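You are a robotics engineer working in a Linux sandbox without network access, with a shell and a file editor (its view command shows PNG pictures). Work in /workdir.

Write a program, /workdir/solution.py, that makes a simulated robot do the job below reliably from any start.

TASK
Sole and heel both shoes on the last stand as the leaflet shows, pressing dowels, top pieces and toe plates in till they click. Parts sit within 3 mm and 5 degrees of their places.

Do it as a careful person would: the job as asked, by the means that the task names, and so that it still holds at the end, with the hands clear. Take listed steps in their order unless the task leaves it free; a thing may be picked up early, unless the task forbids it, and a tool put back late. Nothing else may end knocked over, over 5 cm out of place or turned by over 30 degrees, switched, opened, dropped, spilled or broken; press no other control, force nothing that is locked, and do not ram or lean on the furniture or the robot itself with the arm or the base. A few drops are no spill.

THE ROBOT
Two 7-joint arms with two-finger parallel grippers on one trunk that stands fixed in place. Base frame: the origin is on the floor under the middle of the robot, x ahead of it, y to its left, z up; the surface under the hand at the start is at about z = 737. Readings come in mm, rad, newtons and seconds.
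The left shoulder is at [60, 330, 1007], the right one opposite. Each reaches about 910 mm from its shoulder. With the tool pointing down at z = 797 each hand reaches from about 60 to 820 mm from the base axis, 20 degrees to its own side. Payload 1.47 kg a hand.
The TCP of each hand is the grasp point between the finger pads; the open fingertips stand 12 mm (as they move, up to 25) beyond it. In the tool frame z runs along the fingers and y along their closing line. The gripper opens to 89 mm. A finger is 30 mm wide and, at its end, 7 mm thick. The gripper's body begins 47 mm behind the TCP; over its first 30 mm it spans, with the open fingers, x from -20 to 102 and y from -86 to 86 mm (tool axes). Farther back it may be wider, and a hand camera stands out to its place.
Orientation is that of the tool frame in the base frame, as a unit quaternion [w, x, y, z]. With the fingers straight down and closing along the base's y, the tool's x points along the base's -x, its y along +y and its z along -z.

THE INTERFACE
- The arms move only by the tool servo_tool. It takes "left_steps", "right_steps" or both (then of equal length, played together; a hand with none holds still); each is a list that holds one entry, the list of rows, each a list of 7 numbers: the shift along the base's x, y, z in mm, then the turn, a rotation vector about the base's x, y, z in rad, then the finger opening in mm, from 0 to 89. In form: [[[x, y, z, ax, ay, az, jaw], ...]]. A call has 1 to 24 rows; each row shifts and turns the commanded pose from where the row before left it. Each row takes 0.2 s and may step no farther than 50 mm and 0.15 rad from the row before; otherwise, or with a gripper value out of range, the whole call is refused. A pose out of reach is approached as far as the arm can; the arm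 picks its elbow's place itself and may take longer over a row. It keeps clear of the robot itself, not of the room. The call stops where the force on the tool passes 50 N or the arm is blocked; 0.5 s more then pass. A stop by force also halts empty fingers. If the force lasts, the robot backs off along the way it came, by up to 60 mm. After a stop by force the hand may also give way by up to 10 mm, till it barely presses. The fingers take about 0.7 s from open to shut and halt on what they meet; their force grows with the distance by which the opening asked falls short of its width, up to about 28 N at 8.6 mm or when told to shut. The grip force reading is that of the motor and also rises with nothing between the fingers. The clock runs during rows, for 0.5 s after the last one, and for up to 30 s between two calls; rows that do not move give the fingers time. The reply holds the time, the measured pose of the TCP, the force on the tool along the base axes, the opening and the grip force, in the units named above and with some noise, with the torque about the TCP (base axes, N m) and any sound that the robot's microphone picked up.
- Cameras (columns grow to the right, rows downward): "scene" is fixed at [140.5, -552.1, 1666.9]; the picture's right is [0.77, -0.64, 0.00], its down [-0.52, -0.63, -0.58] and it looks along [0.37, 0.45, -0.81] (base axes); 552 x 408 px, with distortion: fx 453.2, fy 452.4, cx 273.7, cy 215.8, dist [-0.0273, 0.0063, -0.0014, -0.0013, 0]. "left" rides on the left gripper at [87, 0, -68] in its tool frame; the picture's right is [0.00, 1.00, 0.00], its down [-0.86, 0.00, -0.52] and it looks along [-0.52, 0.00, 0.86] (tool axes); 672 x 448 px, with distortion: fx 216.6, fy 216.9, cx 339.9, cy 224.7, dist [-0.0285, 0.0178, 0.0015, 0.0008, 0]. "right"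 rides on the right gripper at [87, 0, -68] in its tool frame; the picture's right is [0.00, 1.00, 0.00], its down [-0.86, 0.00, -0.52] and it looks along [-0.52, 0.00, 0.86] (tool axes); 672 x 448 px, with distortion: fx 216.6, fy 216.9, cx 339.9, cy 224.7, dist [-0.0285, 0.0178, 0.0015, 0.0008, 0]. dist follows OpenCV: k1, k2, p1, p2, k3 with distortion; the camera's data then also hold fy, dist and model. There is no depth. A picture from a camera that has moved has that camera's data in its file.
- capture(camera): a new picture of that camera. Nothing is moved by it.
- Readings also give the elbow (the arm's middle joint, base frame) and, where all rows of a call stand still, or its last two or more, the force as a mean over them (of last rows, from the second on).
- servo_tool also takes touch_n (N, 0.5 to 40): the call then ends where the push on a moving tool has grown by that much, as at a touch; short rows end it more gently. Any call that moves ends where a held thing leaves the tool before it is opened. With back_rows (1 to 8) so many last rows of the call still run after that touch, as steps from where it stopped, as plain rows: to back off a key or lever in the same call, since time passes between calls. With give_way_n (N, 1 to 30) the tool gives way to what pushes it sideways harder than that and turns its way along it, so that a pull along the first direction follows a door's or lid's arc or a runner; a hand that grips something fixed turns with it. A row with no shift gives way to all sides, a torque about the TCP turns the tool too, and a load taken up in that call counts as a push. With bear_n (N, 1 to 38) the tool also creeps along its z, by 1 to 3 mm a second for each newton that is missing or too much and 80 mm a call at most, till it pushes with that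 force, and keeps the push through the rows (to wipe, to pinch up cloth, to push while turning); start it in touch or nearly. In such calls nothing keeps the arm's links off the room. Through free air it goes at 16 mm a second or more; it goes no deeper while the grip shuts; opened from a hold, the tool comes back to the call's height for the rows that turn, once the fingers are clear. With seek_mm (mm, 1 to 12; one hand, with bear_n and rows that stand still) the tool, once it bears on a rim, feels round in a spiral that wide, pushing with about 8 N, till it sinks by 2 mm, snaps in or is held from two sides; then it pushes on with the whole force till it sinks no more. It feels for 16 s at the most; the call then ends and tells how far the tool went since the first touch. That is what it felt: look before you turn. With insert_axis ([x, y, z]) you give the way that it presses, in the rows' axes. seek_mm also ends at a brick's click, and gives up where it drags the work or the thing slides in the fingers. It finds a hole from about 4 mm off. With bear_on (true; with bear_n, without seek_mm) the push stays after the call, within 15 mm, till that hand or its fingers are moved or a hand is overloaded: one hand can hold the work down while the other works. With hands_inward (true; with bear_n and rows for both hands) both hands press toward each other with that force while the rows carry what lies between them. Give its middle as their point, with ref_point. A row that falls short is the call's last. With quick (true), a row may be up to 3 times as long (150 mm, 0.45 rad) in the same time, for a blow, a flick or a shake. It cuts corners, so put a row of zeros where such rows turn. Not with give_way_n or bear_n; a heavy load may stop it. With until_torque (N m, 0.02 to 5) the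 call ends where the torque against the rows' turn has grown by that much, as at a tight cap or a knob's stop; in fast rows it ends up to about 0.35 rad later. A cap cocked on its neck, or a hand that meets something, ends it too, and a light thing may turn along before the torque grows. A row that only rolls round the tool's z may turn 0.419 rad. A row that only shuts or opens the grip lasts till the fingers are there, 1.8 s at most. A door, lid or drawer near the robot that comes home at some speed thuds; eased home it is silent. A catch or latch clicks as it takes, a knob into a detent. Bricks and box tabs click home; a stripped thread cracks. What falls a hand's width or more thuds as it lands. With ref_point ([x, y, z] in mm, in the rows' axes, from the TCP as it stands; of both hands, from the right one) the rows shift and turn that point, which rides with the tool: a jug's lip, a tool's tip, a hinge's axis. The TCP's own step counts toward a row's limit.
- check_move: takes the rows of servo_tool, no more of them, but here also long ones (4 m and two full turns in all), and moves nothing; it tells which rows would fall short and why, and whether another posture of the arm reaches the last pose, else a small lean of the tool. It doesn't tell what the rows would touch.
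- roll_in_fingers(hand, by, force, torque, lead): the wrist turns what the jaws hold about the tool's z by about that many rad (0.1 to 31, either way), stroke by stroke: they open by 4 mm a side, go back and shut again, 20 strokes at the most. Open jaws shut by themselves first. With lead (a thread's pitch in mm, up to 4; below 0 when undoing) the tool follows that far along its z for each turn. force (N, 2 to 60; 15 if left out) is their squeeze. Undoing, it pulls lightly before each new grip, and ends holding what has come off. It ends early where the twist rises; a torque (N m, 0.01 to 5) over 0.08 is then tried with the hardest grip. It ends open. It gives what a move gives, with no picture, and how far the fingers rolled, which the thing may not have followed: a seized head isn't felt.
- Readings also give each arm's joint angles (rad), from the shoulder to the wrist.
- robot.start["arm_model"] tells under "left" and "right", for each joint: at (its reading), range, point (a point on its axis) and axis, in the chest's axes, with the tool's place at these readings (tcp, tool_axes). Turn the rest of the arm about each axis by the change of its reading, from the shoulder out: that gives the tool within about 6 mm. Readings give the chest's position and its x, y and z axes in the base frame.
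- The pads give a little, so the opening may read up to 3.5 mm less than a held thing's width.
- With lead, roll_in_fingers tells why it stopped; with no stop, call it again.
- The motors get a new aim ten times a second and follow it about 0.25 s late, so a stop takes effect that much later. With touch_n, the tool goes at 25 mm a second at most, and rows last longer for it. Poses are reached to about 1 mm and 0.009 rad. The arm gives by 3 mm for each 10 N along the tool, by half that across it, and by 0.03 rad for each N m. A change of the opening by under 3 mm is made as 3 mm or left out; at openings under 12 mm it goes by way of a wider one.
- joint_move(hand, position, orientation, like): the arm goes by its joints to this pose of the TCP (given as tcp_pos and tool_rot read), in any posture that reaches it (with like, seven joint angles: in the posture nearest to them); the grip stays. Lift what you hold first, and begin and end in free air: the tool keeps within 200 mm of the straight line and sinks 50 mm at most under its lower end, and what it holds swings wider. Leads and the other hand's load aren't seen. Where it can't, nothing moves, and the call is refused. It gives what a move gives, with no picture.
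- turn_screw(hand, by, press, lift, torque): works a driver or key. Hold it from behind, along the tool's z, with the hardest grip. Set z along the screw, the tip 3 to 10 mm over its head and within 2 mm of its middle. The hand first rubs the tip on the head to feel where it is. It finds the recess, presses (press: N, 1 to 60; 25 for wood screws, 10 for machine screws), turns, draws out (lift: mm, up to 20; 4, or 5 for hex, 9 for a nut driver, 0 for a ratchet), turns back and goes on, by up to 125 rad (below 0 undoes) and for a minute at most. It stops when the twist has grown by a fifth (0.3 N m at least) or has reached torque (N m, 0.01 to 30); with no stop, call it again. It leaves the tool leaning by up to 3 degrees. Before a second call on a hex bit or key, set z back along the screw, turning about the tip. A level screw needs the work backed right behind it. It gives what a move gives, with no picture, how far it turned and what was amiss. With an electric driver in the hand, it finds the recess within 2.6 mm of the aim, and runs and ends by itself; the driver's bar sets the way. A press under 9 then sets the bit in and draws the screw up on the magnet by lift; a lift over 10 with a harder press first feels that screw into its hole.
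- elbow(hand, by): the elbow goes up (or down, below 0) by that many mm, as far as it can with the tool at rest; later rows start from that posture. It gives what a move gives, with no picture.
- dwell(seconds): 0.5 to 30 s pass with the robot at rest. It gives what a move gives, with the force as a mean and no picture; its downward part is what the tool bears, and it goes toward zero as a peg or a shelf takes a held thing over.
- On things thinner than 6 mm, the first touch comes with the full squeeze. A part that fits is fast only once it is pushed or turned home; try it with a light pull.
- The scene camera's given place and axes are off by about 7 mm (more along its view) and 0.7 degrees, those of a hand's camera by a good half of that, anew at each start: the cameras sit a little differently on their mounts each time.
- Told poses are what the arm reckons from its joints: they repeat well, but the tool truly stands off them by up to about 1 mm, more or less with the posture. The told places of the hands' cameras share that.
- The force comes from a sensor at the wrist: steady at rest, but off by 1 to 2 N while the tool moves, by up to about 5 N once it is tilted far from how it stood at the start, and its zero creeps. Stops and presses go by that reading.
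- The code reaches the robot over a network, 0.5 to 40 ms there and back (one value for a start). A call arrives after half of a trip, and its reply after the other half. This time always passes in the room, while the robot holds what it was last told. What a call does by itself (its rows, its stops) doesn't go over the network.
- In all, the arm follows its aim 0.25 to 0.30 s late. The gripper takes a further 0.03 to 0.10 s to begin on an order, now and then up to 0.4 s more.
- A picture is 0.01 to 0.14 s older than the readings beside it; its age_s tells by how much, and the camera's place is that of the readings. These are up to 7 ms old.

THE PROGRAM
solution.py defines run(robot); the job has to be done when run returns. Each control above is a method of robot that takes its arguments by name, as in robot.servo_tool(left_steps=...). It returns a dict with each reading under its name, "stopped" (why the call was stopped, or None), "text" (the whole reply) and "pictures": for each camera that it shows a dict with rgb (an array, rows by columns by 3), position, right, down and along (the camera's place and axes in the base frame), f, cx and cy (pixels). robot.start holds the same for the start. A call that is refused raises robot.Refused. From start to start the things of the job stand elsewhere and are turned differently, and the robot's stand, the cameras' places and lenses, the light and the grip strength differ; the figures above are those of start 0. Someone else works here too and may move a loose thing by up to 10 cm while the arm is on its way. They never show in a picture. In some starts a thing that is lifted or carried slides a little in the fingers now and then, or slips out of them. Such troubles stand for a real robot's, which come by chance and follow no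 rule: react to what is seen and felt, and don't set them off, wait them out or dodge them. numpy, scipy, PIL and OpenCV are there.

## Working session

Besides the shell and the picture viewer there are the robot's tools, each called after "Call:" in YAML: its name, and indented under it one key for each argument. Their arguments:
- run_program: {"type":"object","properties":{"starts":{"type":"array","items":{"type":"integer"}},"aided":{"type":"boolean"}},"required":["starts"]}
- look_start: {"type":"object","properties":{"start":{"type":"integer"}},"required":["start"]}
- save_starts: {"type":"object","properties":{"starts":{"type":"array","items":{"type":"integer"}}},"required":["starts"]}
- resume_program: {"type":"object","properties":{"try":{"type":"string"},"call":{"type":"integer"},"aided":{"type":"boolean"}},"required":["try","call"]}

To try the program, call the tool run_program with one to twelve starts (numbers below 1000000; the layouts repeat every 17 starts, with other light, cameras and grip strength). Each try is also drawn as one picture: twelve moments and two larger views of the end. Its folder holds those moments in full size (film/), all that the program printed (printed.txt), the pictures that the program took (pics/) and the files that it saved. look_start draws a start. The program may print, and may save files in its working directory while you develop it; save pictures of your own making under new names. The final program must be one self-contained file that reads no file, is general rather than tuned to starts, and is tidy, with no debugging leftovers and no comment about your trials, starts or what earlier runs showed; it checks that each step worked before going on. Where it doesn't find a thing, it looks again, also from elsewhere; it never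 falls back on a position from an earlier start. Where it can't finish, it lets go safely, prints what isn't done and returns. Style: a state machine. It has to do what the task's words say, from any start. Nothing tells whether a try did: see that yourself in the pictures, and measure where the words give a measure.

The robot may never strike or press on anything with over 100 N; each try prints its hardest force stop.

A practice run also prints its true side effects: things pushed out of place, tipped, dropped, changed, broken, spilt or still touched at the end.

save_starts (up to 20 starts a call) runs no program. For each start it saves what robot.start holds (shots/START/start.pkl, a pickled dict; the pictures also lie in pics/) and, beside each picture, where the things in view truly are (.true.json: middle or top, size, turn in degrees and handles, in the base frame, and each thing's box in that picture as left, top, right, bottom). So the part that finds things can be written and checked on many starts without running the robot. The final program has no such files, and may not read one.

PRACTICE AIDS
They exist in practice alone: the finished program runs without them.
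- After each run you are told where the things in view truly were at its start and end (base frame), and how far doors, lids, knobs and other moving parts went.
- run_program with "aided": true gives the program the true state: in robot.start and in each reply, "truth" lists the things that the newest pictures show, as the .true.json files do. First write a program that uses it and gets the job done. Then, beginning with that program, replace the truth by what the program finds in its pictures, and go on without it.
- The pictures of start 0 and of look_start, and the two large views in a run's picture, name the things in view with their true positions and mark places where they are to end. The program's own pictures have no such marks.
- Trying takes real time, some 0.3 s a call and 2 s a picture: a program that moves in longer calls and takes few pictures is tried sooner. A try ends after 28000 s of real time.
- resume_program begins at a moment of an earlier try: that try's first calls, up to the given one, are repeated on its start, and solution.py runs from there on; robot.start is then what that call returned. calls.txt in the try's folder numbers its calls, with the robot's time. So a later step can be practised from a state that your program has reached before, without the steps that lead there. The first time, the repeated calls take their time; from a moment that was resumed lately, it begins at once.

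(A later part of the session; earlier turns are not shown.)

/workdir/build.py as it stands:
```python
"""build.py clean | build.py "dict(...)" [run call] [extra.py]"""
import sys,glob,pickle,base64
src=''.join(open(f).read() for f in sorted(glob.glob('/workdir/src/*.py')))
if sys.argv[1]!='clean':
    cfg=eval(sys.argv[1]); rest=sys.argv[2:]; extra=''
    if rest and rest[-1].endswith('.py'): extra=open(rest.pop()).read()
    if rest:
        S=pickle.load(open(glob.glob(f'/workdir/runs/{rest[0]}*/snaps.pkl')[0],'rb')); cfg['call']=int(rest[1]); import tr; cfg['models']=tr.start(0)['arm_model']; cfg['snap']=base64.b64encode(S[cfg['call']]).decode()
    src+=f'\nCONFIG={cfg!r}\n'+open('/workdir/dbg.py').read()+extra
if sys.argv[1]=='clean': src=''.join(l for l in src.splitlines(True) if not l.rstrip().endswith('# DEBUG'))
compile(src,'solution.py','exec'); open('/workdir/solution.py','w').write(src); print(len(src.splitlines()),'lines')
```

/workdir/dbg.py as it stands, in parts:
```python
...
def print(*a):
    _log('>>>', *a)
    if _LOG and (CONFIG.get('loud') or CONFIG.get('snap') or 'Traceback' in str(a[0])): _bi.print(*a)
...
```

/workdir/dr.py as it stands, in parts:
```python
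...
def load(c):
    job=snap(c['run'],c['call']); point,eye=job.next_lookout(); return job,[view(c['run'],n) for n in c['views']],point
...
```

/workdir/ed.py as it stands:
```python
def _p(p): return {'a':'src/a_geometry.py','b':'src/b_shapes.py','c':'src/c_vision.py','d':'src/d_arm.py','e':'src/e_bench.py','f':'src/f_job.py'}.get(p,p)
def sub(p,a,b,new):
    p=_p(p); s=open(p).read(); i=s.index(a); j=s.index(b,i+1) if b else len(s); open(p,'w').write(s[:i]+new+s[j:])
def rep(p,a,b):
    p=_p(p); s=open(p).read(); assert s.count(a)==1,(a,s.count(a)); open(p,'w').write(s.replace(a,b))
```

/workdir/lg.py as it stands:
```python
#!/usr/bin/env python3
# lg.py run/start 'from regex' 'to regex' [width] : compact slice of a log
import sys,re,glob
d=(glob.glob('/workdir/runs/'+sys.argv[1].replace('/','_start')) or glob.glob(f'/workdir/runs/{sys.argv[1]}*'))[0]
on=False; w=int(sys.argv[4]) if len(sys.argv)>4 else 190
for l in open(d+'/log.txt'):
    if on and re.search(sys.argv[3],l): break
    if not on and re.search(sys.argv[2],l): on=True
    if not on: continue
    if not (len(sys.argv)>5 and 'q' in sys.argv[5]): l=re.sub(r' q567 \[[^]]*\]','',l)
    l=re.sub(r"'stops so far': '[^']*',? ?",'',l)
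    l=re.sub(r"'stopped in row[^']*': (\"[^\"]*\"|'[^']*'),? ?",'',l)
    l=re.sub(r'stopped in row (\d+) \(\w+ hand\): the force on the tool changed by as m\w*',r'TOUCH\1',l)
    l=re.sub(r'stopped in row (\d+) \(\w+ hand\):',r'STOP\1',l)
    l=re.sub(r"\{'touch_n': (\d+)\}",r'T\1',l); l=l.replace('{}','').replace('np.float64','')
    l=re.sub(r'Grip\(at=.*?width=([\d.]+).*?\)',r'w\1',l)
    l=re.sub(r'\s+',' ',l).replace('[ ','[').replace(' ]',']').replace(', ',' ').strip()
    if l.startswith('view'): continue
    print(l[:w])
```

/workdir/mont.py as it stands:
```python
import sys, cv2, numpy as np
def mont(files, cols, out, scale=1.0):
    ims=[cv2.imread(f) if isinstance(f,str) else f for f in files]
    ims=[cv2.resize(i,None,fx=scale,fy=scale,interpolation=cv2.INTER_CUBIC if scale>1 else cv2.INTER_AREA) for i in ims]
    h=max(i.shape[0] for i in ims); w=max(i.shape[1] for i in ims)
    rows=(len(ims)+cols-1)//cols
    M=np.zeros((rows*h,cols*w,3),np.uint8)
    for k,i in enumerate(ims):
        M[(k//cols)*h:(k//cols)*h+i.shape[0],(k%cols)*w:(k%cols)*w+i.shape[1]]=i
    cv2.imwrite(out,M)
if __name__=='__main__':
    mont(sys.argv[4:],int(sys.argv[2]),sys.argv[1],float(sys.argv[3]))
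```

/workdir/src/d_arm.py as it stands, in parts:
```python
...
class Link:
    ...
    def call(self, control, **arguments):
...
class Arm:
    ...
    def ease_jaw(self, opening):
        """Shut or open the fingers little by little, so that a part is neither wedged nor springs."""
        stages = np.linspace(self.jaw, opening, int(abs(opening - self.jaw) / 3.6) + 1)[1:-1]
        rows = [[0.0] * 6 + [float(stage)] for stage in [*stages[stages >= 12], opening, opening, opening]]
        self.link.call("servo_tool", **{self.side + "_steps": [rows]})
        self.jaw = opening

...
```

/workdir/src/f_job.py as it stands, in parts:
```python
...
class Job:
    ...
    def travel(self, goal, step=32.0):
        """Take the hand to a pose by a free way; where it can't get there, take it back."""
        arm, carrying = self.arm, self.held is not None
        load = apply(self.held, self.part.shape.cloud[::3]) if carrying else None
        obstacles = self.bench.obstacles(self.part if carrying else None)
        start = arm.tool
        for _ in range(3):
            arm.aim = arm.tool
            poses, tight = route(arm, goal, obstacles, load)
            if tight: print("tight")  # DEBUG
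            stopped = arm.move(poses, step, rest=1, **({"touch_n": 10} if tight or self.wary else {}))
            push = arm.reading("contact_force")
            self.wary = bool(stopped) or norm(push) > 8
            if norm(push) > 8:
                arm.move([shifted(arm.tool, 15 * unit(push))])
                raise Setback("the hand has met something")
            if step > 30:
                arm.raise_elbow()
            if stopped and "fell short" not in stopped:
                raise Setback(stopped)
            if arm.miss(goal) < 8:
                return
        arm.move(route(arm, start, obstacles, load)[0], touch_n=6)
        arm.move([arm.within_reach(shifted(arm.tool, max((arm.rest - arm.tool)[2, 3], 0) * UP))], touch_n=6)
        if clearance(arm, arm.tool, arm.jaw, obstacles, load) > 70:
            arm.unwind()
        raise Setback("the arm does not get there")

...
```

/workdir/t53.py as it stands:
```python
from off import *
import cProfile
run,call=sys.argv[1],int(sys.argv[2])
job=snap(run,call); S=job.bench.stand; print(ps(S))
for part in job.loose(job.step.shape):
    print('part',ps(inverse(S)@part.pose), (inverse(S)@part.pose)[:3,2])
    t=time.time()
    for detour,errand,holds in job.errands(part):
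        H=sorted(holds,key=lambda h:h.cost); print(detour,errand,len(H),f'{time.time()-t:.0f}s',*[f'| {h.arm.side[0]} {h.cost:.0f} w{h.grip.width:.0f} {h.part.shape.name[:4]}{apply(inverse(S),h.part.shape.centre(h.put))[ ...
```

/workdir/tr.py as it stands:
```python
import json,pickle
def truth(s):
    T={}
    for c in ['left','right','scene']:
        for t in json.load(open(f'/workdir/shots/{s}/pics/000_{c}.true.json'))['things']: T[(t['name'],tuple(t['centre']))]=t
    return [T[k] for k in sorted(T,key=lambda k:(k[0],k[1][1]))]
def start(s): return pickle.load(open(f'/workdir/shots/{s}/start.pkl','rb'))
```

```bash
cd /workdir && grep -n -B1 -A5 '^SHANK' src/b_shapes.py; grep -n -A8 '^MAT_BLOCKS\|^END_GRIPS' src/b_shapes.py; grep -n '^MAT =' src/b_shapes.py; ./lg.py 046/15 '#140 ' '== give_up' 200 | grep -A7 -E '^plan|== grasp' | grep -v 'fit mat\|TRUTH\|elbow\|== find\|== recover\|^--' | grep -E 'plan |fit shank|Setback|T5|j0 |j2 ' | head -50
```

```text
237-CORKS = {side: cork_shape(mirror) for side, mirror in MIRROR.items()}
238:SHANK = Sheet("shank", [rectangle(-33.0, 33.0, -7.0, 7.0)], [], 3.5,
239-              Colour((-0.04, -0.07, 0.2), (0.14, 0.09, 1.2)),
240-              [Grip((0, 0, 0), 90, 0, 14.5, 3.8, 0), Grip((16, 0, 0), 90, 0, 14.5, 3.8, 30)],
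241-              twins=[frame(), frame(yaw=180)])
242-DARK_LIFT = Sheet("dark lift", [outline(HEEL_OUTLINE)], HEEL_HOLES, 6.0,
243-                  Colour((0.55, -0.2, -0.4), (0.24, 0.11, 0.7)), HEEL_GRIPS)
260:END_GRIPS = {SHANK: [Grip((x, 0, 0), 90, 0, 14.5, 3.8, x) for x in (28, 39)],
261-             DOWEL: [Grip((4, 0, z), 90, 90, 8.0, 8.3, z) for z in (0, 21, 28)]}
262-# The stand is bolted down in a corner.  From its foot: the bench, two walls, the end of the bench
263-# where the polish is kept, and the stand's plate with its bolts and flanges.
264-BOLTS = grid((-10, 109), (-95, 95))
265-ROOM_BLOCKS = [((-200, -1000, 0), (800, 1000, -200)),
266-               ((-600, 642, -200), (800, 1000, 1000)), ((494, -1000, -200), (800, 1000, 1000)),
267-               ((-70, -596, 0), (280, -1000, 32)), ((-90, -660, 0), (50, -1000, 130)),
268-               ((-22, -109, 0), (120, 109, 10)), ((26, -85, 0), (54, 85, 16)), ((15, -75, 0), (65, 75, 16)),
--
273:MAT_BLOCKS = [(-155, 155, -155, 155, 8), (-105, -65, 96, 120, 18), (30, 90, 93, 123, 33),
274-              (-132, 132, -5, 21, 18), (-132, 28, -93, -67, 18), (-91, -83, -152, -132, 18),
275-              (-47, -39, -152, -132, 18), (17, 83, -150, -130, 23), (88, 106, -89, -71, 22)]
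276-FOOT = Sheet("foot", [rectangle(-22, 120, -109, 109)], [circle(x, y, 6) for x, y in BOLTS], 10.0, None, step=10.0)
277-MAT = Sheet("mat", [rectangle(-155, 155, -155, 155)], [], 8.0,
278-            Colour((-0.3, 0.01, -0.2), (0.13, 0.08, 0.9)), step=10.0)
279-LEAFLET = Sheet("leaflet", [rectangle(0, 315, -210, 210)], [], 0.0,
280-                Colour((0.03, -0.09, 0.85), (0.15, 0.1, 0.4)), step=10.0)
281-LEAFLET_LEAN = -60.0
277:MAT = Sheet("mat", [rectangle(-155, 155, -155, 155)], [], 8.0,
#145 t392 l 6 [-0.44 2.77 -19.68] j79 T5 -> [433.8 -136.8 774.0] F [-0.9 0.2 2.3] o 78.8 g 0.0 E-15/55/494
#146 t394 l 3 [-0.11 0.04 -0.9] j79 T5 -> [434.7 -136.1 773.9] F [-0.3 0.4 3.2] o 79.1 g 0.7 E-15/56/494
#147 t395 l 3 [-0.65 -0.38 -0.84] j79 T5 -> [434.8 -136.3 773.6] F [0.3 1.7 4.8] o 79.7 g 1.3 E-15/56/493
#148 t396 l 3 [-0.71 -0.26 -0.66] j79 T5 -> [434.6 -136.5 773.6] F [0.4 2.2 5.3] o 79.7 g 1.4 E-15/56/493
#149 t397 l 3 [-0.59 -0.14 -0.66] j79 T5 -> [434.4 -136.5 773.6] F [0.3 2.5 6.4] o 79.7 g 1.9 E-15/56/492
#150 t400 l 5 [0. 0. 0.] j0 -> [437.0 -138.7 782.1] F [0.9 3.9 17.5] o 0.0 g 21.8 E-15/56/494
>>> Setback: the grip has missed
plan right cost 102 w65.99725300088141 (False 0 0 0) pick [445.8 -140.18 773.24] yaw 89.4 tilt 180.0 put [531.62 163.95 903.65] yaw 119.4 tilt 180.0
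fit shank v[35] q0.96 s1.00 [445.14 -151.6 757.25] yaw -0.5 tilt 0.4 d [-0.57 -0.81 -0.48] [0.32 0.3 -0.12]
fit shank v[35 36] q0.92 s1.00 [445.46 -150.79 758.12] yaw -0.2 tilt 3.2 d [0.33 0.7 0.87] [-3.47 -0.42 0.27]
fit shank v[35 36] q0.86 s1.00 [445.48 -151.15 757.84] yaw -0.4 tilt 0.0 d [0.01 -0.26 -0.28] [-0.03 -0.01 -0.12]
#165 t470 r 6 [0.62 1.66 -19.6] j79 T5 -> [445.6 -139.5 773.1] F [0.2 -0.8 0.0] o 78.8 g 0.1 E-3/14/360
#166 t472 r 5 [0. 0. 0.] j0 -> [447.7 -136.6 782.2] F [-0.3 -1.1 2.0] o 0.0 g 22.3 E-3/13/361 STOP1 the held thing left the tool; the comma
>>> Setback: the grip has missed
plan right cost 101 w66.00585946074324 (False 0 0 0) pick [449.11 -140.29 773.25] yaw -90.4 tilt 180.0 put [532.2 146.99 903.61] yaw 59.1 tilt 180.0
fit shank v[39] q0.96 s1.00 [449.79 -148.71 756.69] yaw -0.0 tilt 0.4 d [0.75 0.58 -1.09] [-0.23 -0.28 -0.13]
fit shank v[39 40] q0.92 s1.00 [449.23 -148.65 758.11] yaw 0.2 tilt 3.6 d [-0.57 -0.04 1.42] [-3.31 0.64 0.18]
fit shank v[39 40] q0.90 s1.00 [449.19 -148.88 758.18] yaw 0.1 tilt 0.0 d [-0.04 -0.12 0.07] [-0.02 0.01 -0.11]
#179 t532 r 6 [-0.38 0.94 -19.18] j79 T5 -> [448.6 -138.8 772.6] F [0.3 -0.7 -0.5] o 78.3 g 0.1 E-0/0/366
#180 t533 r 3 [0.47 0.06 0.23] j79 T5 -> [449.2 -138.3 773.1] F [0.1 -0.8 -0.5] o 78.3 g 0.0 E-0/0/367
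#181 t536 r 5 [0. 0. 0.] j0 -> [452.6 -135.9 781.7] F [-2.0 -0.2 15.1] o 0.0 g 22.3 E-0/1/369
>>> Setback: the grip has missed
plan left cost 110 w66.01051191217067 (False 0 0 0) pick [444.22 -140.34 773.16] yaw 89.5 tilt 179.9 put [543.76 150.54 903.65] yaw -31.0 tilt 179.9
fit shank v[43] q0.96 s1.00 [444.38 -149.1 757.54] yaw -0.3 tilt 0.5 d [0.22 -0.66 -0.11] [0.27 0.39 -0.37]
fit shank v[43 44] q0.95 s1.00 [445.07 -148.31 758.53] yaw -0.1 tilt 3.1 d [0.71 0.69 0.99] [-3.36 -0.38 0.18]
fit shank v[43 44] q0.90 s1.00 [445.06 -148.6 758.3] yaw -0.1 tilt 0.0 d [-0.01 -0.2 -0.24] [-0.02 -0. -0.01]
#213 t615 l 6 [0.28 2.16 -19.57] j79 T5 -> [445.4 -139.2 773.3] F [0.2 0.0 0.5] o 78.3 g 0.0 E-26/88/522
#214 t617 l 5 [0. 0. 0.] j0 -> [448.1 -142.3 783.5] F [-0.6 2.4 15.1] o 6.8 g 5.1 E-26/86/523
#215 t618 l 6 [2.92 -2.9 39.92] j0 -> [448.6 -143.0 799.9] F [0.3 0.2 0.2] o 0.0 g 22.3 E-26/84/526 STOP5 the held thing left the tool; the comman
>>> Setback: the grip has missed
plan left cost 98 w66.01332745908746 (False 0 0 0) pick [460.45 -140.01 773.32] yaw -90.0 tilt 180.0 put [527.18 160.53 903.64] yaw -31.1 tilt 180.0
fit shank v[47] q0.95 s1.00 [461.6 -150.83 757.45] yaw -179.6 tilt 0.6 d [1.17 0.43 -0.36] [-0.26 -0.5 -0.29]
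fit shank v[47 48] q0.92 s1.00 [460.94 -150.43 758.89] yaw -179.6 tilt 5.2 d [-0.67 0.25 1.44] [-4.88 0.1 0.02]
fit shank v[47 48] q0.83 s1.00 [461. -150.85 758.98] yaw -179.3 tilt 0.0 d [0.06 -0.26 0.09] [-0.02 -0.04 0.25]
#243 t704 l 6 [-0.56 1.76 -19.52] j79 T5 -> [461.4 -138.3 773.0] F [0.2 0.2 0.4] o 79.1 g 0.0 E-16/54/523
#244 t706 l 3 [-0.31 0.28 0.19] j79 T5 -> [461.7 -138.0 773.3] F [0.2 0.4 0.3] o 79.1 g 0.1 E-16/53/523
#245 t707 l 3 [-0.49 0.1 0.01] j79 T5 -> [460.3 -138.0 773.5] F [0.3 0.2 0.3] o 79.1 g 0.2 E-16/53/522
#246 t708 l 3 [0.35 0.1 -0.11] j79 T5 -> [460.9 -137.3 773.2] F [0.3 0.1 0.1] o 79.1 g 0.1 E-16/53/524
#247 t709 l 3 [-0.01 -0.32 0.07] j79 T5 -> [461.1 -137.3 773.5] F [0.1 0.0 0.2] o 79.1 g 0.1 E-16/53/522
#248 t711 l 5 [0. 0. 0.] j0 -> [461.7 -141.0 783.3] F [0.5 -0.1 1.3] o 0.0 g 21.6 E-16/52/525 STOP1 the held thing left the tool; the comman
>>> Setback: the grip has missed
plan right cost 103 w65.99617253652025 (False 0 0 0) pick [460.52 -140.45 773.1] yaw 89.7 tilt 180.0 put [531.25 164.54 903.65] yaw 119.6 tilt 180.0
fit shank v[51] q0.96 s1.00 [460. -152.56 757.29] yaw -0.4 tilt 0.6 d [-0.47 -0.8 -0.3] [0.34 0.51 -0.15]
fit shank v[51 52] q0.49 s0.68 [459.61 -152.78 756.03] yaw -0.6 tilt 1.1 d [-0.4 -0.22 -1.25] [0.03 0.57 -0.2]
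fit shank v[51 52] q0.49 s1.00 [459.94 -152.47 757.41] yaw -0.2 tilt 0.0 d [0.36 0.31 1.37] [0.01 0.02 0.42]
```

```bash
cd /workdir && python3 - <<'E'
from ed import *
sub('d','        stages = np.linspace(self.jaw','        self.link.call("servo_tool", **{self.side + "_steps": [rows]})\n        self.jaw = opening',
'''        ends = np.maximum([self.jaw, opening], 8)
        stages = np.linspace(*ends, int(np.ptp(ends) / 3.6) + 1)[1:-1]
        rows = [[0.0] * 6 + [float(stage)] for stage in [*stages, opening, opening, opening]]
''')
rep('f','if stopped and "fell short" not in stopped:','if stopped and "fell short" not in stopped:')
E
python3 - <<'E'
import pickle
for r,lo,hi in (('046_start15',135,170),('046_start3',480,496),('046_start9',100,150)):
    S=pickle.load(open(f'/workdir/runs/{r}/snaps.pkl','rb')); print(r,[k for k in S if lo<=k<=hi])
E
grep -E '^== (plan|grasp)' runs/046_start15/log.txt | sed -n 8,16p; python3 build.py "dict(stop=2, cap=330)" 046_start15 159
```

```text
046_start15 [138, 144, 150, 152, 159, 164, 166, 168]
046_start3 [481, 485, 487, 492, 494, 496]
046_start9 [102, 103, 106, 117, 122, 124, 129, 133, 139, 141, 145, 149]
== grasp [1] shank left call 115 real 448
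== plan [1] shank left call 124 real 472
== grasp [1] shank left call 128 real 643
== plan [1] shank left call 138 real 666
== grasp [1] shank left call 144 real 785
== plan [1] shank left call 159 real 866
== grasp [1] shank left call 164 real 998
== plan [1] shank left call 173 real 1027
== grasp [1] shank left call 178 real 1183
2372 lines
```

Call:
resume_program:
  try: "046_start15"
  call: 159

```text
start 15: the program ran to its end; ended at 900 s after 165 calls; force stops 0; side effects: none; picture: runs/047_start15/film.png
truly, at the start (base frame, mm): steel shank middle [401.0, -321.0, 766.0], turned 0.0 degrees; cork filler middle [469.0, -258.0, 766.0], turned 0.0 degrees; leather sole middle [468.0, -71.0, 774.0], turned 0.0 degrees; dark heel lift middle [366.0, -170.0, 767.0], turned 0.0 degrees; pale heel lift middle [566.0, -172.0, 767.0], turned 0.0 degrees; dark heel lift middle [466.0, -171.0, 767.0], turned 0.0 degrees; steel shank middle [458.0, 524.0, 766.0], turned 0.0 degrees; cork filler middle [526.0, 461.0, 766.0], turned 0.0 degrees; leather sole middle [525.0, 274.0, 774.0], turned 0.0 degrees; dark heel lift middle [423.0, 374.0, 767.0], turned 0.0 degrees; pale heel lift middle [623.0, 375.0, 767.0], turned 0.0 degrees; dark heel lift middle [523.0, 374.0, 767.0], turned 0.0 degrees; heel dowel middle [494.0, -319.0, 775.0], turned 0.0 degrees; heel dowel middle [539.0, -320.0, 775.0], turned 0.0 degrees; rubber top piece middle [366.0, -258.0, 768.0], turned 0.0 degrees; toe plate middle [286.0, -101.0, 754.0], turned -155.0 degrees
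truly, at the end (base frame, mm): steel shank middle [463.0, 155.0, 875.0], turned -1.0 degrees; cork filler middle [469.0, -258.0, 766.0], turned -1.0 degrees; leather sole middle [468.0, -71.0, 774.0], turned -1.0 degrees; dark heel lift middle [553.0, -416.0, 749.0], turned -90.0 degrees; pale heel lift middle [566.0, -172.0, 767.0], turned 0.0 degrees; dark heel lift middle [463.0, -415.0, 749.0], turned -90.0 degrees; steel shank middle [462.0, 35.0, 875.0], turned -1.0 degrees; cork filler middle [526.0, 461.0, 766.0], turned 0.0 degrees; leather sole middle [525.0, 274.0, 774.0], turned 0.0 degrees; dark heel lift middle [423.0, 374.0, 767.0], turned 0.0 degrees; pale heel lift middle [623.0, 375.0, 767.0], turned 0.0 degrees; dark heel lift middle [523.0, 374.0, 767.0], turned 0.0 degrees; heel dowel middle [493.0, -320.0, 775.0], turned 0.0 degrees; heel dowel middle [538.0, -320.0, 775.0], turned 0.0 degrees; rubber top piece middle [365.0, -259.0, 768.0], turned 0.0 degrees; toe plate middle [286.0, -101.0, 754.0], turned -155.0 degrees
HOLD r 102 66 (0, 0, 0, 0) via set down
Setback: the grip has missed
HOLD r 108 66 (0, 0, 0, 0) via set down
Setback: the grip has missed
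HOLD l 113 66 (0, 0, 0, 0) via set down
Setback: the grip has missed
HOLD l 98 66 (0, 0, 0, 0) via set down
Setback: the grip has missed
HOLD r 104 66 (0, 0, 0, 0) via set down
Setback: the shank is not where it was
Setback: the fingers do not get round the part
Setback: the fingers do not get round the part
HOLD r 91 14 (0, 0, 0, 0) 
Setback: the fingers do not get round the part
HOLD l 116 14 (0, 0, 0, 0) 
short shank 3.0
seen 0.96 [-0.69 -0.16 -0.03] [-0.06 -0.16 -0.08]
before -0.1
calls 324 pics 30 real 921
```

```bash
cd /workdir && ./lg.py 047/15 '== grasp' '== give_up' 170 | grep -A7 -E '== grasp' | grep -E '^#|Setb' | head -24; python3 off.py 2 1 047/15:1 2 ; ls runs/047_start15 | head -20
```

```text
#165 t462 r 6 [0.71 2.13 -19.67] j79 T5 -> [445.8 -138.8 773.1] F [0.2 -0.4 -0.2] o 78.8 g 0.2 E-3/14/360
#166 t465 r 8 [0. 0. 0.] j54 -> [447.8 -137.9 777.5] F [0.9 -0.8 2.2] o 62.1 g 0.1 E-3/14/364 STOP4 the held thing left the tool; the comma
#167 t466 r 3 [-0.01 0.25 4.63] j54 -> [447.5 -137.7 781.3] F [0.6 -0.8 -0.3] o 54.0 g 0.0 E-3/14/364
#168 t472 r 14 [0. 0. 0.] j0 -> [447.2 -137.3 782.4] F [0.6 -0.4 2.5] o 0.0 g 21.9 E-3/14/365
>>> Setback: the grip has missed
#169 t477 r 21 [0. 0. 0.] j79 -> [447.9 -137.7 781.2] F [0.6 -1.0 -0.1] o 78.3 g 0.0 E-3/13/365
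#181 t528 r 6 [-0.64 1.33 -19.16] j79 T5 -> [429.4 -138.0 773.1] F [0.1 -0.8 -0.8] o 78.3 g 0.0 E-2/9/353
#182 t529 r 3 [-0.17 -0.3 0.01] j79 T5 -> [429.2 -138.2 773.4] F [0.4 -1.3 -0.5] o 78.3 g 0.0 E-2/9/353
#183 t532 r 8 [0. 0. 0.] j54 -> [430.5 -137.0 779.4] F [0.3 0.4 2.4] o 58.9 g 1.0 E-2/8/354 STOP5 the held thing left the tool; the comma
#184 t532 r 2 [0.03 0.37 3.95] j54 -> [431.0 -136.5 783.3] F [0.4 -0.3 -0.2] o 54.0 g 0.1 E-2/8/355
#185 t536 r 14 [0. 0. 0.] j0 -> [431.0 -136.3 783.5] F [0.4 -0.5 -0.5] o 0.0 g 22.8 E-2/8/355
>>> Setback: the grip has missed
#217 t611 l 6 [0.27 1.66 -19.49] j79 T5 -> [429.3 -140.3 773.8] F [0.2 0.3 0.2] o 78.3 g 0.0 E-26/89/514
#218 t612 l 3 [-0.2 0.27 -0.05] j79 T5 -> [429.4 -140.4 773.9] F [0.3 0.3 0.3] o 78.3 g 0.0 E-26/89/514
#219 t613 l 3 [-0.26 0.33 -0.11] j79 T5 -> [429.0 -139.9 773.8] F [0.5 0.1 0.4] o 78.3 g 0.1 E-26/89/514
#220 t616 l 8 [0. 0. 0.] j54 -> [430.5 -141.8 781.0] F [0.5 0.6 2.2] o 53.7 g 0.1 E-26/87/515 STOP7 the held thing left the tool; the comman
#221 t617 l 2 [0.01 0.14 2.99] j54 -> [430.6 -141.7 782.9] F [0.4 0.0 0.1] o 54.0 g 0.0 E-26/87/515
#222 t622 l 14 [0. 0. 0.] j0 -> [430.8 -141.6 783.2] F [0.4 0.0 0.4] o 0.0 g 22.2 E-25/87/515
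>>> Setback: the grip has missed
#246 t699 l 6 [0.07 1.84 -19.28] j79 T5 -> [429.2 -136.9 773.4] F [0.3 0.1 1.9] o 79.1 g 0.6 E-16/57/499
#247 t700 l 3 [-0.01 -0.24 -0.23] j79 T5 -> [429.0 -136.8 773.4] F [-0.3 0.1 2.3] o 78.8 g 0.6 E-16/57/498
#248 t702 l 3 [0.11 -0.3 -0.23] j79 T5 -> [429.3 -137.3 773.3] F [1.0 1.1 2.2] o 79.1 g 0.9 E-16/56/499
#249 t705 l 8 [0. 0. 0.] j54 -> [430.5 -139.3 780.3] F [-0.9 3.3 14.4] o 53.7 g 8.1 E-16/56/499
#250 t706 l 2 [0.02 0.36 2.98] j54 -> [430.0 -139.2 781.1] F [1.5 0.0 6.8] o 50.5 g 3.0 E-16/57/498
calls.txt
film
film.png
fits.pkl
log.txt
pics
printed.txt
snaps.pkl
solution.py
view_001.pkl
view_002.pkl
view_003.pkl
view_004.pkl
view_005.pkl
view_006.pkl
view_007.pkl
view_008.pkl
view_009.pkl
view_010.pkl
view_011.pkl
```

View /workdir/v/a.png

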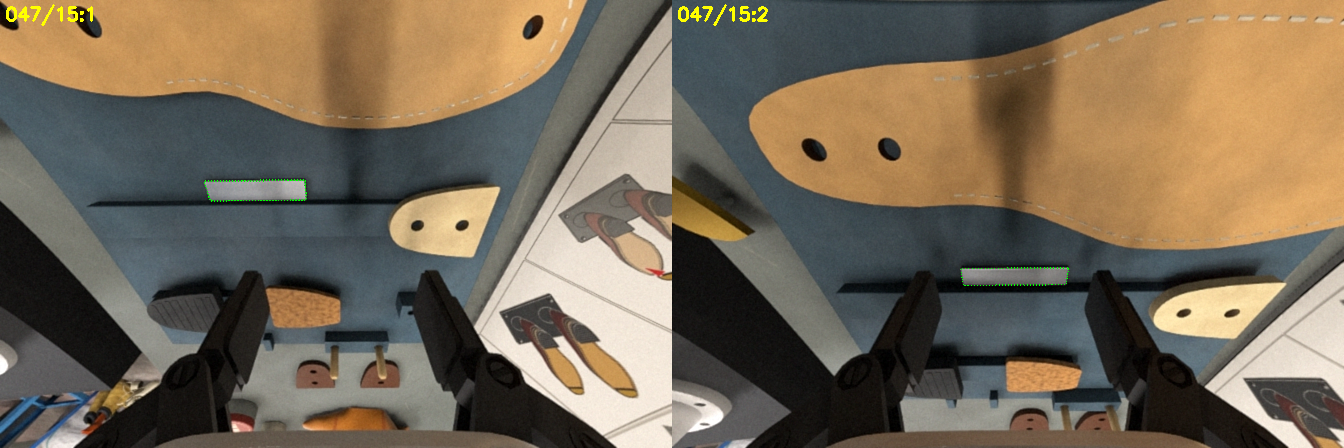

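```bash
cd /workdir && python3 build.py "dict(stop=8, cap=580)" 046_start3 492
```

```text
2372 lines
```

Call:
resume_program:
  try: "046_start3"
  call: 492

```text
start 3: the program ran to its end; ended at 1619 s after 75 calls; force stops 1, the hardest at 50 N; side effects: none; picture: runs/048_start3/film.png
truly, at the start (base frame, mm): steel shank middle [497.0, -411.0, 768.0], turned 8.0 degrees; cork filler middle [555.0, -340.0, 768.0], turned 8.0 degrees; leather sole middle [527.0, -155.0, 776.0], turned 8.0 degrees; dark heel lift middle [441.0, -268.0, 769.0], turned 8.0 degrees; pale heel lift middle [639.0, -240.0, 769.0], turned 8.0 degrees; dark heel lift middle [540.0, -254.0, 769.0], turned 8.0 degrees; steel shank middle [419.0, 462.0, 768.0], turned 20.0 degrees; cork filler middle [504.0, 426.0, 768.0], turned 20.0 degrees; leather sole middle [567.0, 250.0, 776.0], turned 20.0 degrees; dark heel lift middle [437.0, 309.0, 769.0], turned 20.0 degrees; pale heel lift middle [625.0, 378.0, 769.0], turned 20.0 degrees; dark heel lift middle [531.0, 343.0, 769.0], turned 20.0 degrees; heel dowel middle [589.0, -397.0, 777.0], turned 8.0 degrees; heel dowel middle [633.0, -390.0, 777.0], turned 8.0 degrees; rubber top piece middle [453.0, -355.0, 770.0], turned 8.0 degrees; toe plate middle [444.0, -495.0, 756.0], turned 111.0 degrees
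truly, at the end (base frame, mm): steel shank middle [495.0, -36.0, 877.0], turned 8.0 degrees; cork filler middle [571.0, -27.0, 885.0], turned 7.0 degrees; leather sole middle [705.0, 49.0, 754.0], turned 7.0 degrees; dark heel lift middle [580.0, -480.0, 751.0], turned -82.0 degrees; pale heel lift middle [639.0, -240.0, 769.0], turned 8.0 degrees; dark heel lift middle [673.0, -470.0, 751.0], turned -82.0 degrees; cork filler middle [557.0, 92.0, 885.0], turned 7.0 degrees; dark heel lift middle [446.0, 261.0, 760.0], turned -59.0 degrees; heel dowel middle [409.0, -47.0, 879.0], turned 71.0 degrees; heel dowel middle [460.0, -96.0, 752.0], turned -82.0 degrees; rubber top piece middle [453.0, -355.0, 770.0], turned 8.0 degrees; toe plate middle [444.0, -495.0, 756.0], turned 111.0 degrees; heel dowel middle [439.0, -43.0, 879.0], turned -112.0 degrees; heel dowel middle [395.0, 73.0, 879.0], turned -30.0 degrees; rubber top piece middle [418.0, 340.0, 766.0], turned 3.0 degrees; toe plate middle [621.0, 143.0, 756.0], turned 6.0 degrees
Setback: the grip has missed
HOLD r 249 40 (0, 0, 0, 0) via set down
Setback: the grip has missed
HOLD l 285 40 (0, 0, 0, 0) via set down
Setback: the fingers do not get round the part
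HOLD l 188 40 (0, 0, 0, 0) via set down
tight
Setback: the fingers do not get round the part
tight
HOLD r 182 40 (0, 0, 0, 0) via set down
Setback: the dowel is not where it was
Not done: dowel (left shoe), sole (left shoe), sole (right shoe), dark lift (right shoe), dark lift (left shoe), pale lift (left shoe), pale lift (right shoe), dark lift (right shoe), dark lift (left shoe), top piece (left shoe), top piece (right shoe), toe plate (right shoe), toe plate (left shoe)
calls 567 pics 14 real 1329
```

```bash
cd /workdir && ./lg.py 048/3 '== grasp' '== give_up' 170 | grep -E -B1 -A5 '== grasp|^plan' | grep -E '^#|Setb|^plan|^fit dow' | head -32; python3 off.py 2 1 046/3:102 048/3:3 4 8 ; grep -E 'view ' runs/046_start3/log.txt | wc -l;  grep -B3 '#493 ' runs/046_start3/log.txt | cut -c1-100
```

```text
#493 t1346 r 6 [-0.25 8.97 -14.89] j53 T5 -> [447.9 -111.7 773.0] F [0.1 -0.3 0.1] o 52.8 g 0.2 E-18/83/374 TOUCH6
#494 t1349 r 8 [0. 0. 0.] j28 -> [449.5 -115.2 774.9] F [-0.4 -1.6 0.4] o 28.1 g 0.1 E-17/80/372 STOP7 the held thing left the tool; the comma
#495 t1350 r 1 [0.02 -0.2 0.12] j28 -> [449.6 -115.2 774.9] F [-0.6 -1.4 0.6] o 28.1 g 0.1 E-17/80/372
#496 t1351 r 7 [0. 0. 0.] j0 -> [449.3 -116.0 775.5] F [0.0 -0.3 -0.2] o 16.3 g 0.0 E-18/80/371 STOP3 the force on the tool passed its limit
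#497 t1353 r 5 [1.38 -4.1 32.38] j0 -> [451.4 -119.9 807.6] F [0.2 -0.1 -0.3] o 0.0 g 20.8 E-14/64/363
plan right cost 249 w39.99839150774068 (False 0 0 0) pick [457.07 -103.42 772.18] yaw 96.8 tilt 135.1 put [561.58 91.78 913.7] yaw 36.7 tilt 172.1
#508 t1401 r 9 [72.03 -19.24 -45.3] j53 -> [517.5 -146.1 821.4] F [-0.2 -0.2 -0.3] o 52.8 g 0.1 E-17/74/420
#509 t1402 r elbow {'hand': 'right' 'by': 19.958054204681503} -> [517.7 -146.2 821.5] F [-0.3 -0.3 -0.4] o 52.8 g 0.1 E-10/45/420
fit dowel v[5] q0.95 s1.00 [454.53 -94.97 749.48] yaw 95.9 tilt 89.9 d [-1.53 -0.01 -0.62] [0.01 -0.02 -0.25]
#511 t1404 r 7 [-60.6 28.74 -35.77] j53 -> [456.7 -116.8 785.6] F [0.0 -0.2 -0.4] o 52.8 g 0.1 E-11/50/369
fit dowel v[5 6] q0.91 s1.00 [456.11 -95.6 752.74] yaw 96.6 tilt 90.0 d [0.09 0.04 0.03] [-1.08 -0.12 0.02]
#513 t1406 r 5 [0.41 11.68 -11.4] j53 T5 -> [458.0 -105.7 777.2] F [0.1 -1.0 -0.4] o 52.8 g 0.2 E-13/59/377 TOUCH5
#514 t1409 r 8 [0. 0. 0.] j28 -> [460.0 -108.9 779.3] F [1.3 -4.5 4.8] o 28.5 g 0.0 E-13/58/378
#515 t1410 r 1 [0.02 -0.19 0.17] j28 -> [460.0 -108.9 779.3] F [1.4 -4.4 4.7] o 28.5 g 0.0 E-13/58/378
#516 t1413 r 7 [0. 0. 0.] j0 -> [459.4 -108.0 779.6] F [1.8 -4.1 4.6] o 0.0 g 22.0 E-13/57/377
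>>> Setback: the grip has missed
plan left cost 285 w40.00382628328657 (False 0 0 0) pick [460.45 -102.02 772.53] yaw -83.3 tilt 150.8 put [550.12 97.04 912.37] yaw -24.4 tilt 177.7
#527 t1467 l 24 [40.02 -411.83 0.] j53 -> [408.2 28.1 1025.6] F [0.1 0.2 -0.6] o 53.2 g 0.0 E-6/18/537
#528 t1470 l 15 [45.2 -151.84 -192.08] j53 -> [453.5 -123.0 834.0] F [0.3 0.1 -1.2] o 53.2 g 0.1 E-19/18/639
fit dowel v[9] q0.93 s1.00 [458.94 -96.81 751.54] yaw 91.9 tilt 89.9 d [-0.79 -0.88 0.38] [0.01 -0.14 -0.32]
#530 t1472 l 5 [7.11 10.38 -43.64] j53 -> [460.4 -112.1 790.4] F [0.1 0.3 -0.8] o 53.2 g 0.1 E-18/24/630
fit dowel v[9 10] q0.95 s1.00 [459.21 -97.81 752.19] yaw -82.3 tilt 90.0 d [-0.03 0.1 -0.03] [-3.65 -0.49 0.13]
#532 t1474 l 6 [-0.79 9.98 -16.43] j53 T5 -> [459.5 -104.5 778.2] F [-0.3 -0.2 -0.1] o 53.2 g 0.5 E-18/36/608 TOUCH6
#533 t1475 l 3 [0. 0. 10.] j53 -> [459.7 -104.3 788.5] F [0.1 0.1 -1.0] o 53.2 g 0.0 E-18/36/608
>>> Setback: the fingers do not get round the part
plan left cost 188 w40.085467217287714 (False 0 0 0) pick [460.17 -102.56 774.79] yaw 89.2 tilt 145.9 put [557.82 83.64 912.86] yaw -30.6 tilt 172.8
#534 t1514 l 24 [-24.5 -2.52 129.49] j53 T10 -> [434.8 -106.2 917.8] F [-0.2 0.1 -0.7] o 53.2 g 0.0 E4/4/637
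#535 t1522 l 12 [19.79 4.58 -125.] j53 T10 -> [454.5 -101.5 792.6] F [-0.6 0.0 -0.9] o 53.2 g 0.0 E13/16/633
fit dowel v[11] q0.72 s1.00 [459.5 -96.77 750.66] yaw -80.1 tilt 89.9 d [0.29 1.04 -1.53] [0.01 -0.1 0.26]
fit dowel v[11 12] q0.74 s1.00 [459.69 -97.17 750.49] yaw -82.4 tilt 90.0 d [-0.08 -0.02 -0.34] [-1.57 -0.2 0.12]
#539 t1525 l 6 [3.23 6.06 -16.85] j53 T5 -> [460.1 -103.5 778.8] F [0.1 -1.0 -0.7] o 53.2 g 0.1 E14/13/640 TOUCH5
#540 t1526 l 3 [0. 0. 10.] j53 -> [460.8 -102.4 788.8] F [0.1 -0.3 -1.2] o 53.2 g 0.0 E13/12/640
286
  fit dowel v[106, 107] q0.88 s1.00 [446.43 -96.97 752.39] yaw 96.7 tilt 90.2 d [ 1.17 -0.6   2.28] 
  fit dowel v[106, 107] q0.88 s1.00 [446.36 -97.02 752.35] yaw 95.9 tilt 90.0 d [-0.06 -0.06 -0.04] 
== grasp [7] dowel left call 492 real 4052
   #493 t1346 r 6 [ -0.19   8.91 -14.83] j53 {'touch_n': 5} -> [448.5, -111.2, 773.0] F [-0.2, -0.4,
```

View /workdir/v/a.png

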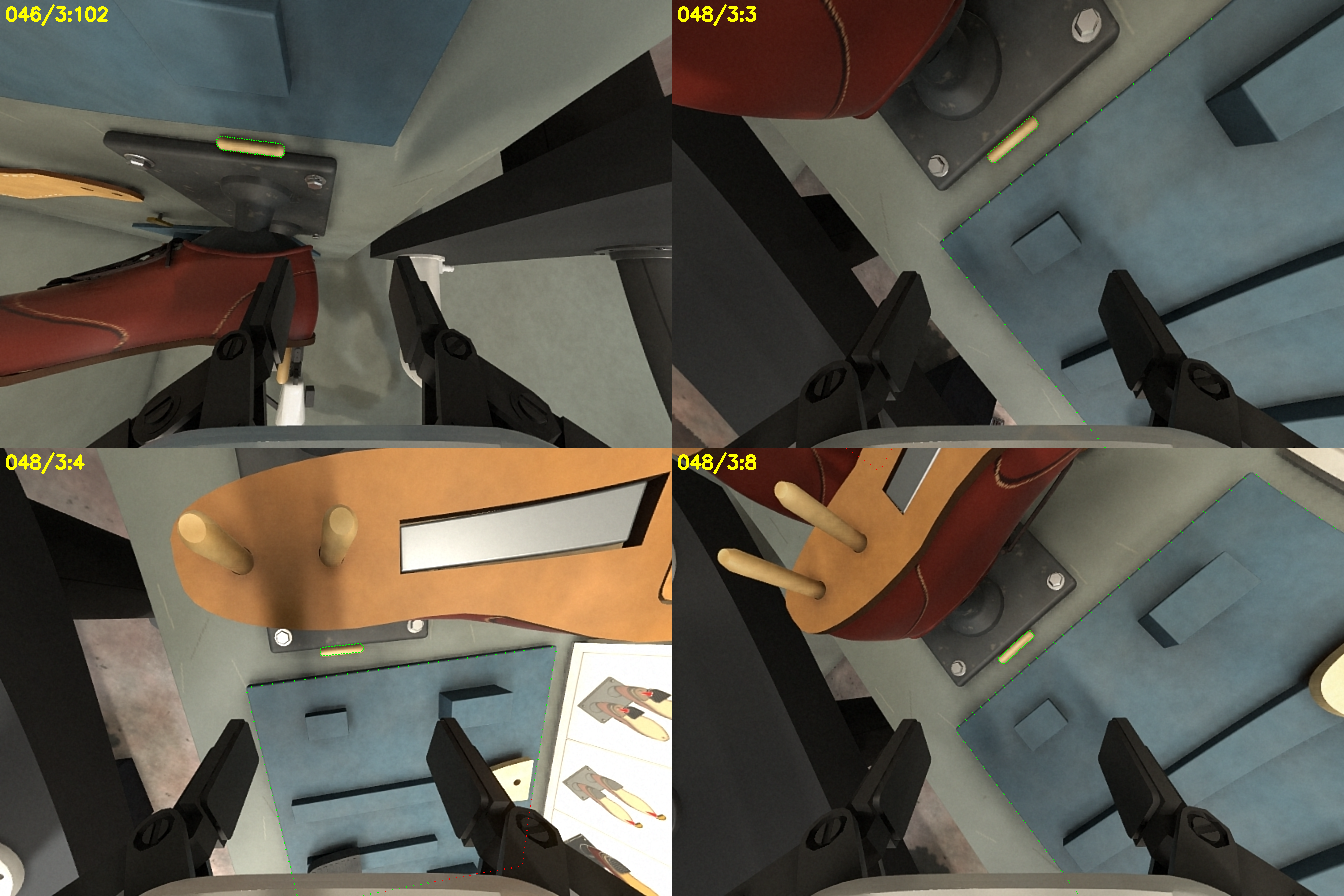

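```bash
cd /workdir && for r in 3 4 9 11 6; do grep -E '^== plan \[7\]' runs/046_start$r/log.txt | awk '{printf "%s ", $7}'; echo; done; (python3 t53.py 046/3 487 | cut -c1-260) & (python3 t53.py 046/4 $(grep -E '^== plan \[7\]' runs/046_start4/log.txt | awk '{print $7}' | sed -n 4p) | cut -c1-260 > o1.txt); wait; cat o1.txt
```

```text
378 396 413 428 434 447 462 474 481 487 500 506 515 522 
372 395 424 431 444 458 464 471 477 484 493 504 511 518 
461 468 475 481 488 500 508 516 533 553 567 574 
497 523 578 630 634 661 680 734 787 815 839 905 966 
410 426 440 447 485 491 507 528 542 558 579 596 608 
>>> [402.06  12.96 871.93] yaw 6.7 tilt 0.0
>>> part [  32.2  -112.57 -120.94] yaw 91.8 tilt 90.5 [ 1.   -0.   -0.01]
>>> 0 insert 0 2s
>>> 120 set down 0 23s
>>> 180 set down 4 36s | r 243 w40 dowe None (0, 0, 0, 0) t45/1 | r 273 w40 dowe None (0, 0, 0, 0) t44/1
>>> 280 set down 4 37s | r 244 w40 dowe None (0, 0, 0, 0) t45/1 | r 274 w40 dowe None (0, 0, 0, 0) t44/1
>>> 280 slide 0 48s
>>> [403.03 -28.84 853.43] yaw 1.5 tilt 0.0
>>> part [  71.62  116.88 -118.46] yaw 91.3 tilt 90.0 [ 1.   -0.03 -0.  ]
>>> 0 insert 0 2s
>>> 120 set down 0 23s
>>> 180 set down 0 36s
>>> 280 set down 0 36s
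>>> 280 slide 0 44s
>>> 330 set down 63 48s | l 45 w54 sole[360. 270.] (68, -2.7, np.float64(3.445945945945946)) (0, 0, 8, 0) t3/3 | l 45 w54 sole[360. 270.] (68, -2.7, np.float64(3.445945945945946)) (0, 0, 16, 0) t5/5
```

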